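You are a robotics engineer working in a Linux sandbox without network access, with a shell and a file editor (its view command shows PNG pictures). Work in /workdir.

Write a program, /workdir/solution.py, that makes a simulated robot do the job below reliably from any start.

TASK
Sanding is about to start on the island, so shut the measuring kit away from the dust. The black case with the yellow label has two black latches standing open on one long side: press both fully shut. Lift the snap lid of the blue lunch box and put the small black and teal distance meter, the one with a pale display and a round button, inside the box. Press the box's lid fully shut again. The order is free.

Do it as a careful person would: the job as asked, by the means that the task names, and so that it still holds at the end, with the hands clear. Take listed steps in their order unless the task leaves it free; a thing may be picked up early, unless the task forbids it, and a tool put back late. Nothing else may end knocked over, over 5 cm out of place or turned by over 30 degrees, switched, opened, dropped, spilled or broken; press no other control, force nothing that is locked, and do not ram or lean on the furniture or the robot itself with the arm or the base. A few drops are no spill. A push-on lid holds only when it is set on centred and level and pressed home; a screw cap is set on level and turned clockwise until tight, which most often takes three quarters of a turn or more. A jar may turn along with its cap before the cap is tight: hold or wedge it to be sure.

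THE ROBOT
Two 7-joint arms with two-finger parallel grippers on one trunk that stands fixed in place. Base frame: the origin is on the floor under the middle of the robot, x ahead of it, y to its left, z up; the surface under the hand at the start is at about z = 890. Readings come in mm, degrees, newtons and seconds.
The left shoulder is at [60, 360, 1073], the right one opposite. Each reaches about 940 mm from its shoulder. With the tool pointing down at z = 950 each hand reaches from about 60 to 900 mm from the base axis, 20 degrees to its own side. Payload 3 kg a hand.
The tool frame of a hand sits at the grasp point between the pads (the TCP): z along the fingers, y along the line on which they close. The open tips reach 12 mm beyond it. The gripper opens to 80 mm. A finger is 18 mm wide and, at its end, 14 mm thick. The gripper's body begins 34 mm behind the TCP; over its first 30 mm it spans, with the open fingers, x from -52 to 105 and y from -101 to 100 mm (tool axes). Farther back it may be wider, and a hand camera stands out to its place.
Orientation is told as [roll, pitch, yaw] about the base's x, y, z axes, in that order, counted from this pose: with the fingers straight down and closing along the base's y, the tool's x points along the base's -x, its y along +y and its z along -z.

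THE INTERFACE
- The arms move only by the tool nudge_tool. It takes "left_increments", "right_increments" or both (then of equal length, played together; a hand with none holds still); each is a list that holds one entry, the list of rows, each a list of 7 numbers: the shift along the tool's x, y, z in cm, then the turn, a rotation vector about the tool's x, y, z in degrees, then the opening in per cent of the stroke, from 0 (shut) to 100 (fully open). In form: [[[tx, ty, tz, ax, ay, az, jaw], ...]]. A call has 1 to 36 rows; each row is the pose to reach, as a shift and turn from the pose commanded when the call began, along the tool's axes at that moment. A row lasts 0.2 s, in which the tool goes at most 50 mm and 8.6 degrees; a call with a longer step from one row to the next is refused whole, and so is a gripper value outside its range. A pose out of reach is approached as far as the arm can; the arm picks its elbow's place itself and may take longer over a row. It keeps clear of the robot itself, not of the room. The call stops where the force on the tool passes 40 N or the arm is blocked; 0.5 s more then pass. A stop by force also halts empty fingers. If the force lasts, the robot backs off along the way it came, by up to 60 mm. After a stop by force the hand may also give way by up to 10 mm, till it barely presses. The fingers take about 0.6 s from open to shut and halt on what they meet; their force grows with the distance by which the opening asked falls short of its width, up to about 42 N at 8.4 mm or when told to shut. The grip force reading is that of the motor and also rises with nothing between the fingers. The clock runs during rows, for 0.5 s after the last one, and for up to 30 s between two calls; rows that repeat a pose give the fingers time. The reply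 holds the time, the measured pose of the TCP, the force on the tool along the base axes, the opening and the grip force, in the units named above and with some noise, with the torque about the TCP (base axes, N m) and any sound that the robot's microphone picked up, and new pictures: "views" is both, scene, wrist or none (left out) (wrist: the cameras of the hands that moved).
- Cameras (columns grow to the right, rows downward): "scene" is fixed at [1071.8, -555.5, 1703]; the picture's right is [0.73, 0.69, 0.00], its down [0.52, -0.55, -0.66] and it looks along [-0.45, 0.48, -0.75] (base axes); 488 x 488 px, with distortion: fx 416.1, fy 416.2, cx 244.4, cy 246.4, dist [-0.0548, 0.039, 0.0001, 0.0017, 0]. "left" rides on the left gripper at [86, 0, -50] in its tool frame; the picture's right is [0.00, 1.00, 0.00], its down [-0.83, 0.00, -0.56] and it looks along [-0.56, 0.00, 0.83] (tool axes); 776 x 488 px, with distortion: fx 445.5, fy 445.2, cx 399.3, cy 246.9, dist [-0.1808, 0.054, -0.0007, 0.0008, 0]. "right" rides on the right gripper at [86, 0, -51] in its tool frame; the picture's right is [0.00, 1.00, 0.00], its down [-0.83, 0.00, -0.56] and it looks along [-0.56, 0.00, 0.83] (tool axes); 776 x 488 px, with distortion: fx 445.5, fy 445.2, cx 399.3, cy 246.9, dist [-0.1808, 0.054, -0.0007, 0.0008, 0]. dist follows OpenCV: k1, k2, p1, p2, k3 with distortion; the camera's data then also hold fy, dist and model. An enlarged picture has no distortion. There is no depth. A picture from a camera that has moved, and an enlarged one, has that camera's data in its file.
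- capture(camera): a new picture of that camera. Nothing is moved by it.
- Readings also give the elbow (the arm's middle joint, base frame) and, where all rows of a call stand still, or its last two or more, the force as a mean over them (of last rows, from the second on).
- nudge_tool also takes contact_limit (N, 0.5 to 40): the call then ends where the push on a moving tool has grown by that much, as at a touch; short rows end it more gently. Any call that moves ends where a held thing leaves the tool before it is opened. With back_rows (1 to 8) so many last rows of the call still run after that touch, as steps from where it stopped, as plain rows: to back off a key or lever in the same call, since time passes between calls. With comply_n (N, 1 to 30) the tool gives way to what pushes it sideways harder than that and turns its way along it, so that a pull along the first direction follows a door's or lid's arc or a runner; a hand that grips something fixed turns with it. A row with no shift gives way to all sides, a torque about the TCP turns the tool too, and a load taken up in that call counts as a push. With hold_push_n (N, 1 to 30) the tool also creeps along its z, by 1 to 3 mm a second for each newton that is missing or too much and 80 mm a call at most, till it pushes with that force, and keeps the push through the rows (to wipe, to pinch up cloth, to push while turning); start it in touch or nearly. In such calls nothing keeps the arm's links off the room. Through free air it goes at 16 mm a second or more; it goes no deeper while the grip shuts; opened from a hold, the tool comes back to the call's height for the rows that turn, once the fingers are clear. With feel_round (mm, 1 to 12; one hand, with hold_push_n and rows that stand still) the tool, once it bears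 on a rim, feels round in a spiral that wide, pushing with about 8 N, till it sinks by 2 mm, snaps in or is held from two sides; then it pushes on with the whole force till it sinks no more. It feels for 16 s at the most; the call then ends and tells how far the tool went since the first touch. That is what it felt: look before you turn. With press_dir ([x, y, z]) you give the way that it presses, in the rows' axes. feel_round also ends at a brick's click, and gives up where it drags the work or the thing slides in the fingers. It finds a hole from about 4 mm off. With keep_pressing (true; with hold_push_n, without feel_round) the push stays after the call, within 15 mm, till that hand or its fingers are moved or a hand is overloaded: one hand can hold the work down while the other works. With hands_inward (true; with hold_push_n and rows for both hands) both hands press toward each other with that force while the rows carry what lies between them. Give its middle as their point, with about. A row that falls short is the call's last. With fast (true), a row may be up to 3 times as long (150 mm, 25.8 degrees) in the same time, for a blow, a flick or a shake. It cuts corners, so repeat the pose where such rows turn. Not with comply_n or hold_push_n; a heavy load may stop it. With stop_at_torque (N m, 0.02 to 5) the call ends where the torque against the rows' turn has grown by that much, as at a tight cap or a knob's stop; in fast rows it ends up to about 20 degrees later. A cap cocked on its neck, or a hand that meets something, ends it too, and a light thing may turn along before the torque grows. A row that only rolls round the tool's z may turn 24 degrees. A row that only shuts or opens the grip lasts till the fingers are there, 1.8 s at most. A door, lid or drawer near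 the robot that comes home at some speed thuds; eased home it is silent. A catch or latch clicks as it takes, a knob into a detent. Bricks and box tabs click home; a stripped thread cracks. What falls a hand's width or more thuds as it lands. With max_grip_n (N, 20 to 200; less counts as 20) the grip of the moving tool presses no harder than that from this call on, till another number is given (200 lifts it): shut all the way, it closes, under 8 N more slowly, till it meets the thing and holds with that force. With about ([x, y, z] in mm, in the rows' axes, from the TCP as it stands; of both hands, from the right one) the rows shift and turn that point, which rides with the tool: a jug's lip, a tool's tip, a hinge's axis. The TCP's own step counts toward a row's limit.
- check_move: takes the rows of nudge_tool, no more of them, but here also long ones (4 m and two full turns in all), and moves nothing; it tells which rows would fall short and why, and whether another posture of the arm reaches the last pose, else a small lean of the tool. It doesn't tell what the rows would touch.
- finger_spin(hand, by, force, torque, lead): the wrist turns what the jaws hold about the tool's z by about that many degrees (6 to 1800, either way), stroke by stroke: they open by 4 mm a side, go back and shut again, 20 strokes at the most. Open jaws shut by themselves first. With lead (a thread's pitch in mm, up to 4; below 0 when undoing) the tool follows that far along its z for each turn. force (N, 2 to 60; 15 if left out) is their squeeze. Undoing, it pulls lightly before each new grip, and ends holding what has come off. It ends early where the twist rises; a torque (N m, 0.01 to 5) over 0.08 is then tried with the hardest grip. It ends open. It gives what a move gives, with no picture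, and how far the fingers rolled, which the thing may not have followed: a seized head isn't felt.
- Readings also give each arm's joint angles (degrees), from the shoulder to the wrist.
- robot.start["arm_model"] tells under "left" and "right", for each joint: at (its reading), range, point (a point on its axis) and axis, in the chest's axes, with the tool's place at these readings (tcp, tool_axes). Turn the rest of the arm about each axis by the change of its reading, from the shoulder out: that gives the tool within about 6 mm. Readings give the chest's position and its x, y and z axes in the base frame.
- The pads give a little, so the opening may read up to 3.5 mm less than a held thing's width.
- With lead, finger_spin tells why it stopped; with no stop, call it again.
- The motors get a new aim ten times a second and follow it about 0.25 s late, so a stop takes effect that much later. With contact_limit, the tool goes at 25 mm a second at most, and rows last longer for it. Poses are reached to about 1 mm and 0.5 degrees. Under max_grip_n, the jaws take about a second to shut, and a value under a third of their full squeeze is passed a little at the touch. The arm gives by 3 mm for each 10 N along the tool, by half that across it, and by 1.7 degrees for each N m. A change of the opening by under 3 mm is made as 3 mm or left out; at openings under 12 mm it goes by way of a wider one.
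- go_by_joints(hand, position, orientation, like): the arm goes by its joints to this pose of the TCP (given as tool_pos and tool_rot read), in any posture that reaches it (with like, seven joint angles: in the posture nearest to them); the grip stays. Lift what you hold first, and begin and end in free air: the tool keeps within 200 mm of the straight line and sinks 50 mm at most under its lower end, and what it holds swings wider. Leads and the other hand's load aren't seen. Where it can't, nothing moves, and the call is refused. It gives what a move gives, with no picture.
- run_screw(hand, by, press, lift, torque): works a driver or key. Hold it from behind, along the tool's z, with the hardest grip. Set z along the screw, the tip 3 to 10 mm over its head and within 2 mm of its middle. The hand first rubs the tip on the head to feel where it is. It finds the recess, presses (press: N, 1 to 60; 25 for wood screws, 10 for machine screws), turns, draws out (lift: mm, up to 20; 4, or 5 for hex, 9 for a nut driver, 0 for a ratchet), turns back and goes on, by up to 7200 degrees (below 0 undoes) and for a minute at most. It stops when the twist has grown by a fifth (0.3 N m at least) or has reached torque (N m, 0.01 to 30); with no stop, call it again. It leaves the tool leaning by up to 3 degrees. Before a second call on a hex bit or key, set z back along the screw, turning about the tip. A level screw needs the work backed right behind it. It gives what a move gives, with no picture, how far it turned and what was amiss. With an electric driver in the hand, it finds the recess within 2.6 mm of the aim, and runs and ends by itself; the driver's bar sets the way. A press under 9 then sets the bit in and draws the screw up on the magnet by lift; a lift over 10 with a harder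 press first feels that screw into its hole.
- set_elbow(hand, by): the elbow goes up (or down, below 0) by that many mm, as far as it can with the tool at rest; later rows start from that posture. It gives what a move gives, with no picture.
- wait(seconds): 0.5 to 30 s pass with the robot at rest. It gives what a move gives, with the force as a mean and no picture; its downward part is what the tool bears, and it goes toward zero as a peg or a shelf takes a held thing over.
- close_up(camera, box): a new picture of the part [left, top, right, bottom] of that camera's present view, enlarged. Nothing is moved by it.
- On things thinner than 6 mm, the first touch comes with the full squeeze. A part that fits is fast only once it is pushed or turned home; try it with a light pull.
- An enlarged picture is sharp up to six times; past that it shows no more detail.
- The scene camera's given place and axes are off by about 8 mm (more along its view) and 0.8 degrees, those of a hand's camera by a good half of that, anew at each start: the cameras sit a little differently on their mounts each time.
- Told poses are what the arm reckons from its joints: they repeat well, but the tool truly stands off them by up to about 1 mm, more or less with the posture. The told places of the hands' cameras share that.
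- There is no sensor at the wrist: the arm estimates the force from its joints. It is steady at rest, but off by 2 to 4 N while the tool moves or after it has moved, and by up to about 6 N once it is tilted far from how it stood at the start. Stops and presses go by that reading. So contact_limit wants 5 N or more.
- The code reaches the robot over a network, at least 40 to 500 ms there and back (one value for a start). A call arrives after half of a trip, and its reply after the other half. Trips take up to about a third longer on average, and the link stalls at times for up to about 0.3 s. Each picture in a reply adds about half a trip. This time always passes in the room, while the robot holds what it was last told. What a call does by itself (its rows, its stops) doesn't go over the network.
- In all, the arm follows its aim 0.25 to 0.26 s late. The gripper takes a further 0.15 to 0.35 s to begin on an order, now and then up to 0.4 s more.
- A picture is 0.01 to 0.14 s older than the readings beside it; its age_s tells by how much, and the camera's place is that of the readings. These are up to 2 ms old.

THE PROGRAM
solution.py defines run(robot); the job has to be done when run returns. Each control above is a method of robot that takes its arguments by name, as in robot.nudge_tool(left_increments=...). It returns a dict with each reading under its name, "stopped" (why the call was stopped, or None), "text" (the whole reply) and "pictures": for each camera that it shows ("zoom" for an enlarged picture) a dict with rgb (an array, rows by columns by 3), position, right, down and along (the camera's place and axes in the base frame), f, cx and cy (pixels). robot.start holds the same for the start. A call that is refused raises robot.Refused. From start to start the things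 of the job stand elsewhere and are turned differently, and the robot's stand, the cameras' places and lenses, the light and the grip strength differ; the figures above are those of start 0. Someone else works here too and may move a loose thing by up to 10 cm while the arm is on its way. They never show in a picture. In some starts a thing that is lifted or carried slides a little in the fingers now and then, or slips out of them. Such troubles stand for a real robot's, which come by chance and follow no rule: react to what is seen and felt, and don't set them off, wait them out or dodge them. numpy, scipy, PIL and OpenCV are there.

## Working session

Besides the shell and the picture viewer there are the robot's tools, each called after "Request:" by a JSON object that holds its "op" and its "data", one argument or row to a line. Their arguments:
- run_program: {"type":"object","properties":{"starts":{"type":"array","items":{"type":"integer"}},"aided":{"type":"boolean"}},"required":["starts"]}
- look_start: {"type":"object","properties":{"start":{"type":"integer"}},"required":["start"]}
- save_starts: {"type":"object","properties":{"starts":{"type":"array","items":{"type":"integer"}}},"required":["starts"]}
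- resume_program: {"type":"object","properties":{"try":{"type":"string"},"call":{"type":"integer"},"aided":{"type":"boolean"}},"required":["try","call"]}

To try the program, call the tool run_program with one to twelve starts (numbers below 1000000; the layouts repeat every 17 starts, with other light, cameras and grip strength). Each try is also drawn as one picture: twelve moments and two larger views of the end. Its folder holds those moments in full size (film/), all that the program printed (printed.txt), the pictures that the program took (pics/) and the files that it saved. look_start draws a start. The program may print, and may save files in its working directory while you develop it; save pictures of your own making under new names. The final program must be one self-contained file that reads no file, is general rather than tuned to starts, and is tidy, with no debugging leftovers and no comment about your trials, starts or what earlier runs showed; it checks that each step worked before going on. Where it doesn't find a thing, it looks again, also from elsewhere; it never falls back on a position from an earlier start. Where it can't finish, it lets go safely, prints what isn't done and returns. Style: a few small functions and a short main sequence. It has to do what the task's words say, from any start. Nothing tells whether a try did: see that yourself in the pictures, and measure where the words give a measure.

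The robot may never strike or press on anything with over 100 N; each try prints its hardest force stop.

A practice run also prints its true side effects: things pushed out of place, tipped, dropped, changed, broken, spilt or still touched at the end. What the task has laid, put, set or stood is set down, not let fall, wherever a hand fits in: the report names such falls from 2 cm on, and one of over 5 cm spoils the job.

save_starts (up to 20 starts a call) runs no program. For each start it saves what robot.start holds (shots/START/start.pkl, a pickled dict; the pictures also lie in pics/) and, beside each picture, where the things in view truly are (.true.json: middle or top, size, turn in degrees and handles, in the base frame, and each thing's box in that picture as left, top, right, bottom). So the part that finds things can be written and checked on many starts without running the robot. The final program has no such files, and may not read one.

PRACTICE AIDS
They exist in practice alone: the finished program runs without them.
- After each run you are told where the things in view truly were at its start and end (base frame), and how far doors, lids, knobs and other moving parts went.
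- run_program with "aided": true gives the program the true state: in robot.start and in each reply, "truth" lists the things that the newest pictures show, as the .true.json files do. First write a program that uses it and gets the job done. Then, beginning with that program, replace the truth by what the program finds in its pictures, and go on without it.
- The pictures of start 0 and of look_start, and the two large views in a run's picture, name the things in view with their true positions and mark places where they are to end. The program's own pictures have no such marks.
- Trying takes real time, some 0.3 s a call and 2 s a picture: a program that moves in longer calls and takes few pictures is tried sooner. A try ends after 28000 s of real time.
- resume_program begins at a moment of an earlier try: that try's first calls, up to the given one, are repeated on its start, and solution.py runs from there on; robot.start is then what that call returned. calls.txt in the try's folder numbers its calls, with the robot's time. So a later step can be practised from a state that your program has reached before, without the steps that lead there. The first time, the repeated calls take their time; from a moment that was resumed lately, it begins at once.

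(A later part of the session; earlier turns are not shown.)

View /tmp/sheet2.png

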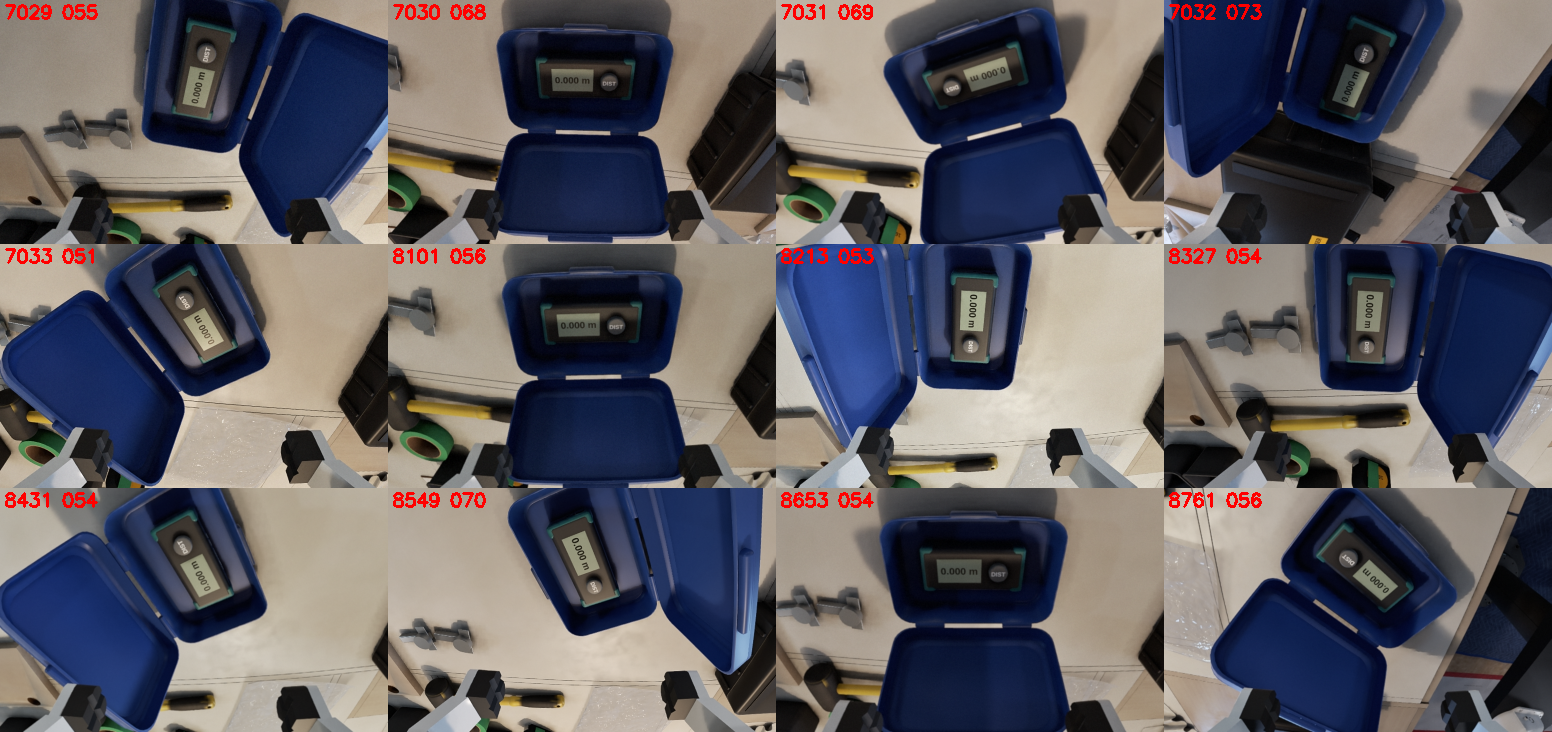

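View /tmp/s2.png

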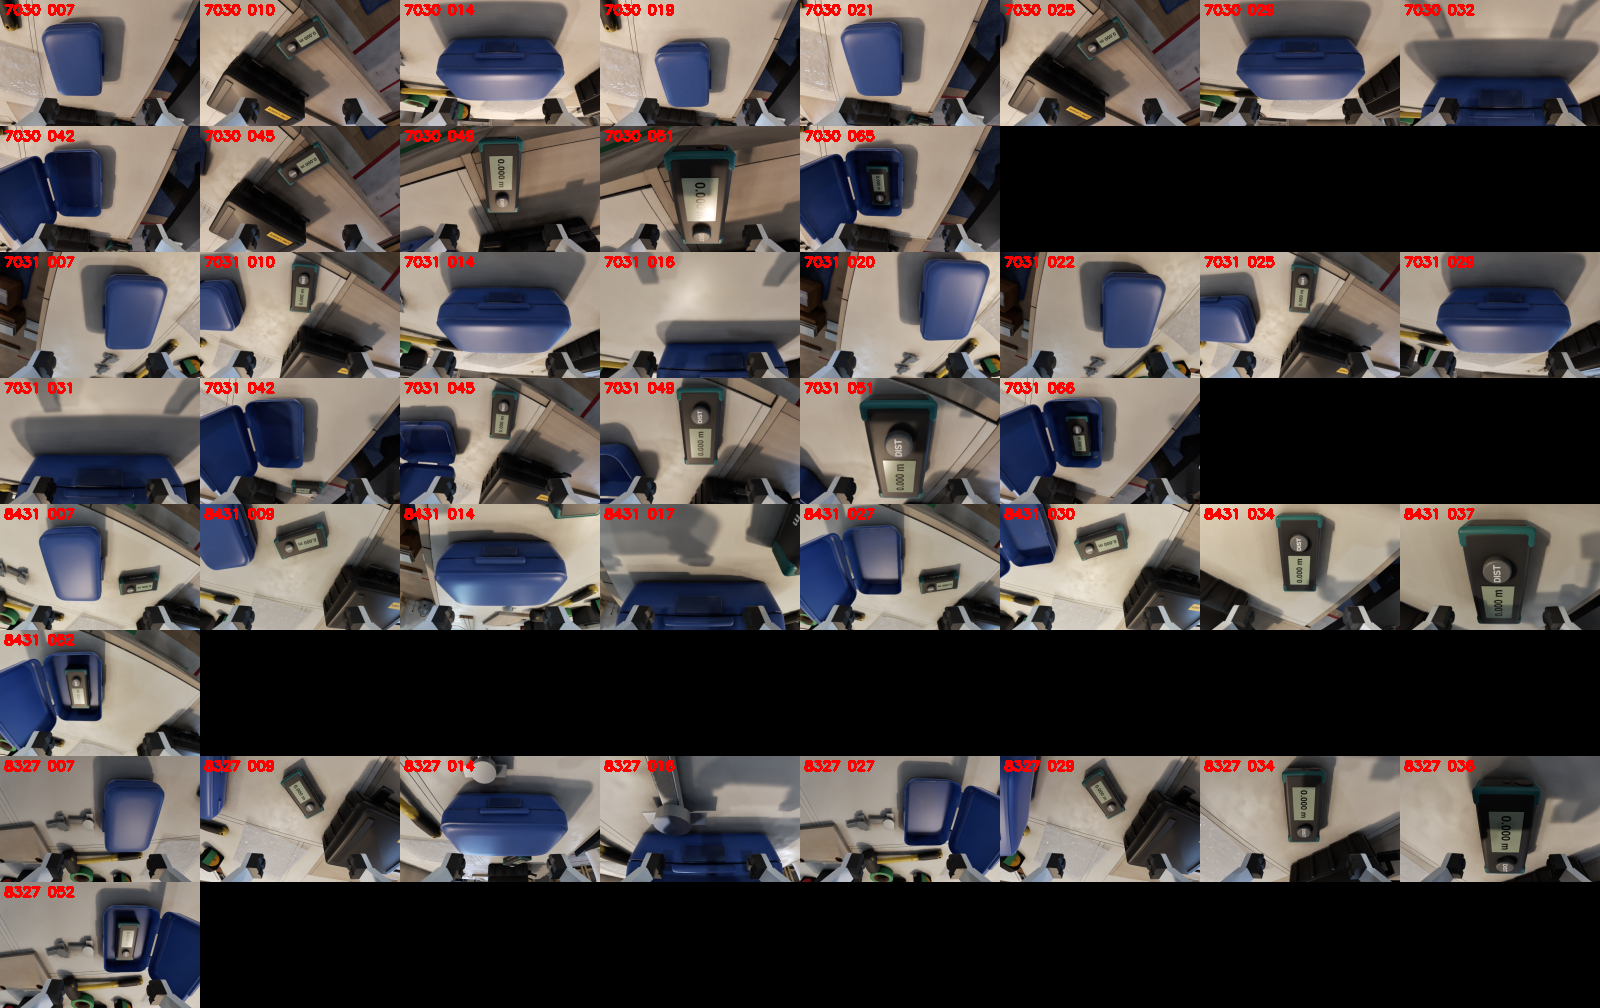

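View /workdir/runs/042_start7030/film.png

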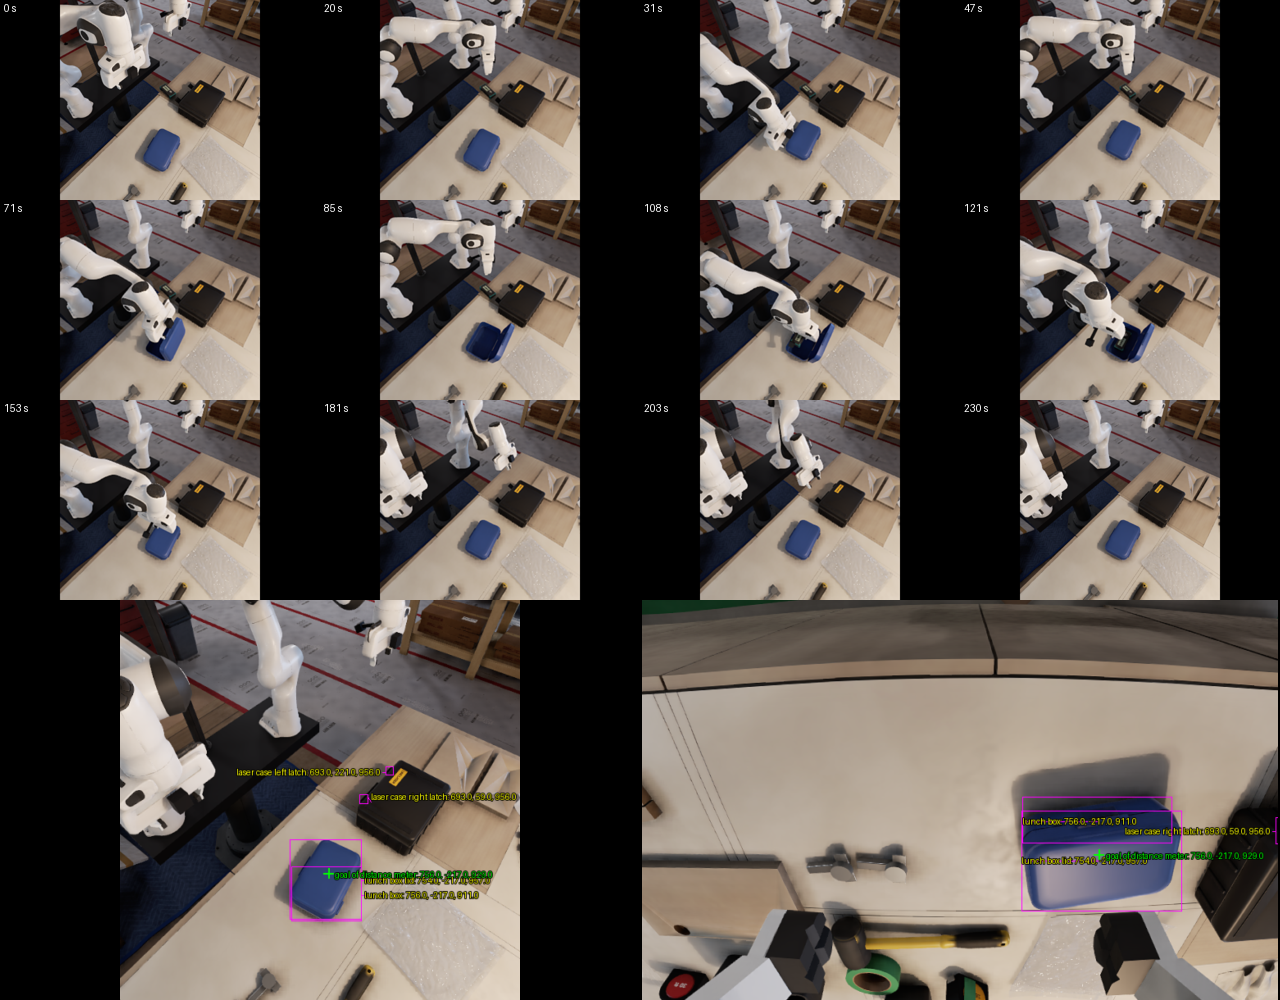

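```bash
cd /workdir && ls runs/042_start7030/film runs/042_start7031/film | head -40; ls runs/042_start7030/pics | grep png | head -14; python - <<'E'
from PIL import Image, ImageDraw
import glob
fs=sorted(glob.glob('runs/042_start7030/film/*.png'))[1:4]
ims=[Image.open(f).convert('RGB') for f in fs]
print(fs,[i.size for i in ims])
g=[f for f in sorted(glob.glob('runs/042_start7031/pics/*right.png')) if f.split('/')[-1][:3] in ('014','016','031')]
ims2=[Image.open(f).convert('RGB').resize((488,307)) for f in g]
W=Image.new('RGB',(488*3,488+307))
for k,i in enumerate(ims):
    w,h=i.size
    W.paste(i.crop((int(w*.15),int(h*.35),int(w*.8),h)).resize((488,488),Image.LANCZOS),(488*k,0))
for k,i in enumerate(ims2): W.paste(i,(488*k,488))
d=ImageDraw.Draw(W)
for k,f in enumerate(fs): d.text((488*k+4,4),'7030 '+f.split('/')[-1],fill=(255,0,0))
for k,f in enumerate(g): d.text((488*k+4,492),'7031 '+f.split('/')[-1],fill=(255,0,0))
W.save('/tmp/moved.png')
E
cmp solution.py runs/042_start7030/solution.py && cmp solution.py runs/041_start7017/solution.py && echo "same file"; grep -nE "open\(|truth|pickle|imwrite|\.save" solution.py
```

```text
runs/042_start7030/film:
00_0s.png
01_20s.png
02_31s.png
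03_47s.png
04_71s.png
05_85s.png
06_108s.png
07_121s.png
08_153s.png
09_181s.png
10_203s.png
11_230s.png

runs/042_start7031/film:
00_0s.png
01_18s.png
02_30s.png
03_50s.png
04_75s.png
05_86s.png
06_104s.png
07_116s.png
08_143s.png
09_170s.png
10_193s.png
11_218s.png
000_left.png
000_right.png
000_scene.png
003_left.png
007_right.png
010_right.png
014_right.png
019_right.png
021_right.png
025_right.png
029_right.png
032_right.png
042_right.png
045_right.png
['runs/042_start7030/film/01_20s.png', 'runs/042_start7030/film/02_31s.png', 'runs/042_start7030/film/03_47s.png'] [(640, 400), (640, 400), (640, 400)]
same file
```

View /tmp/moved.png

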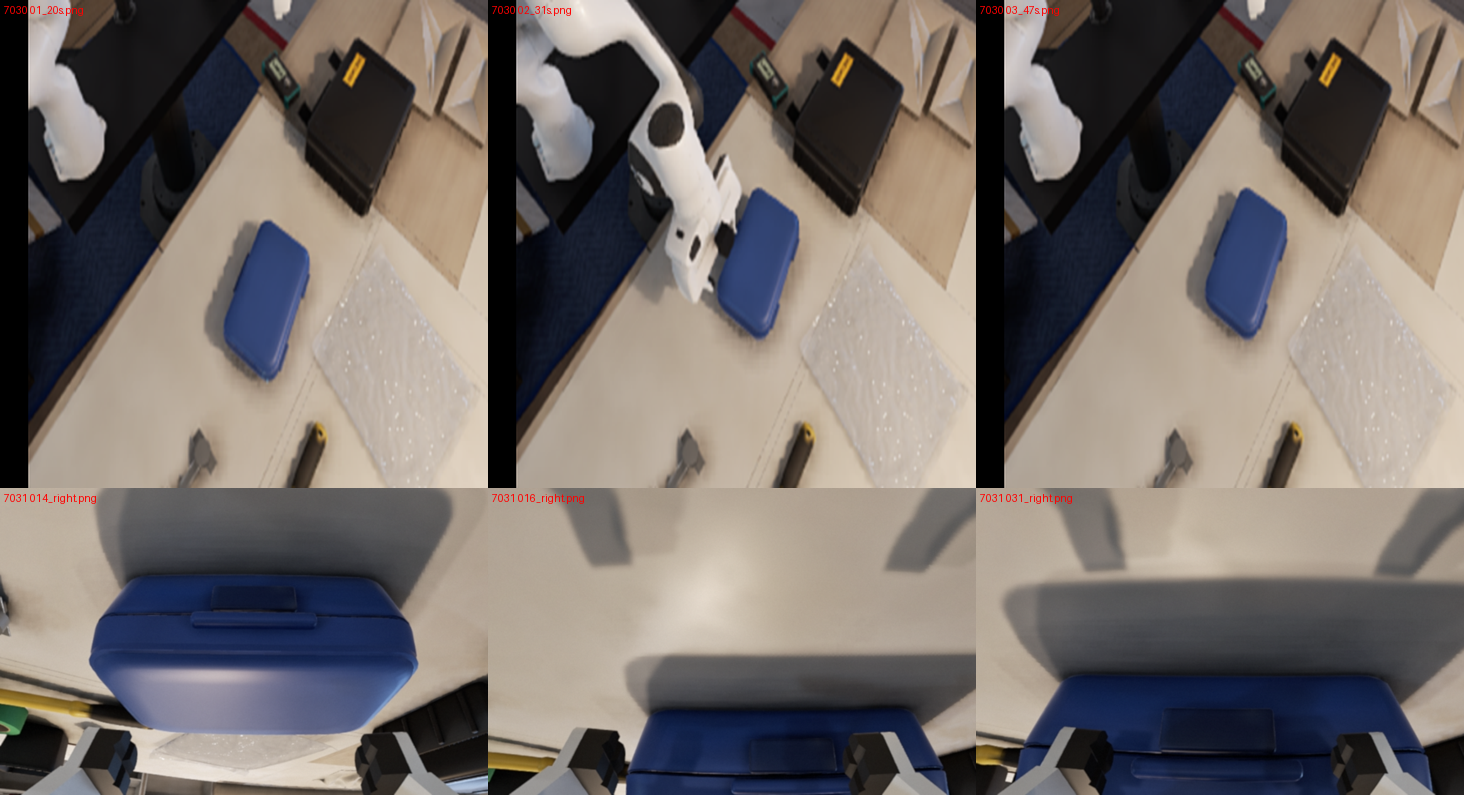

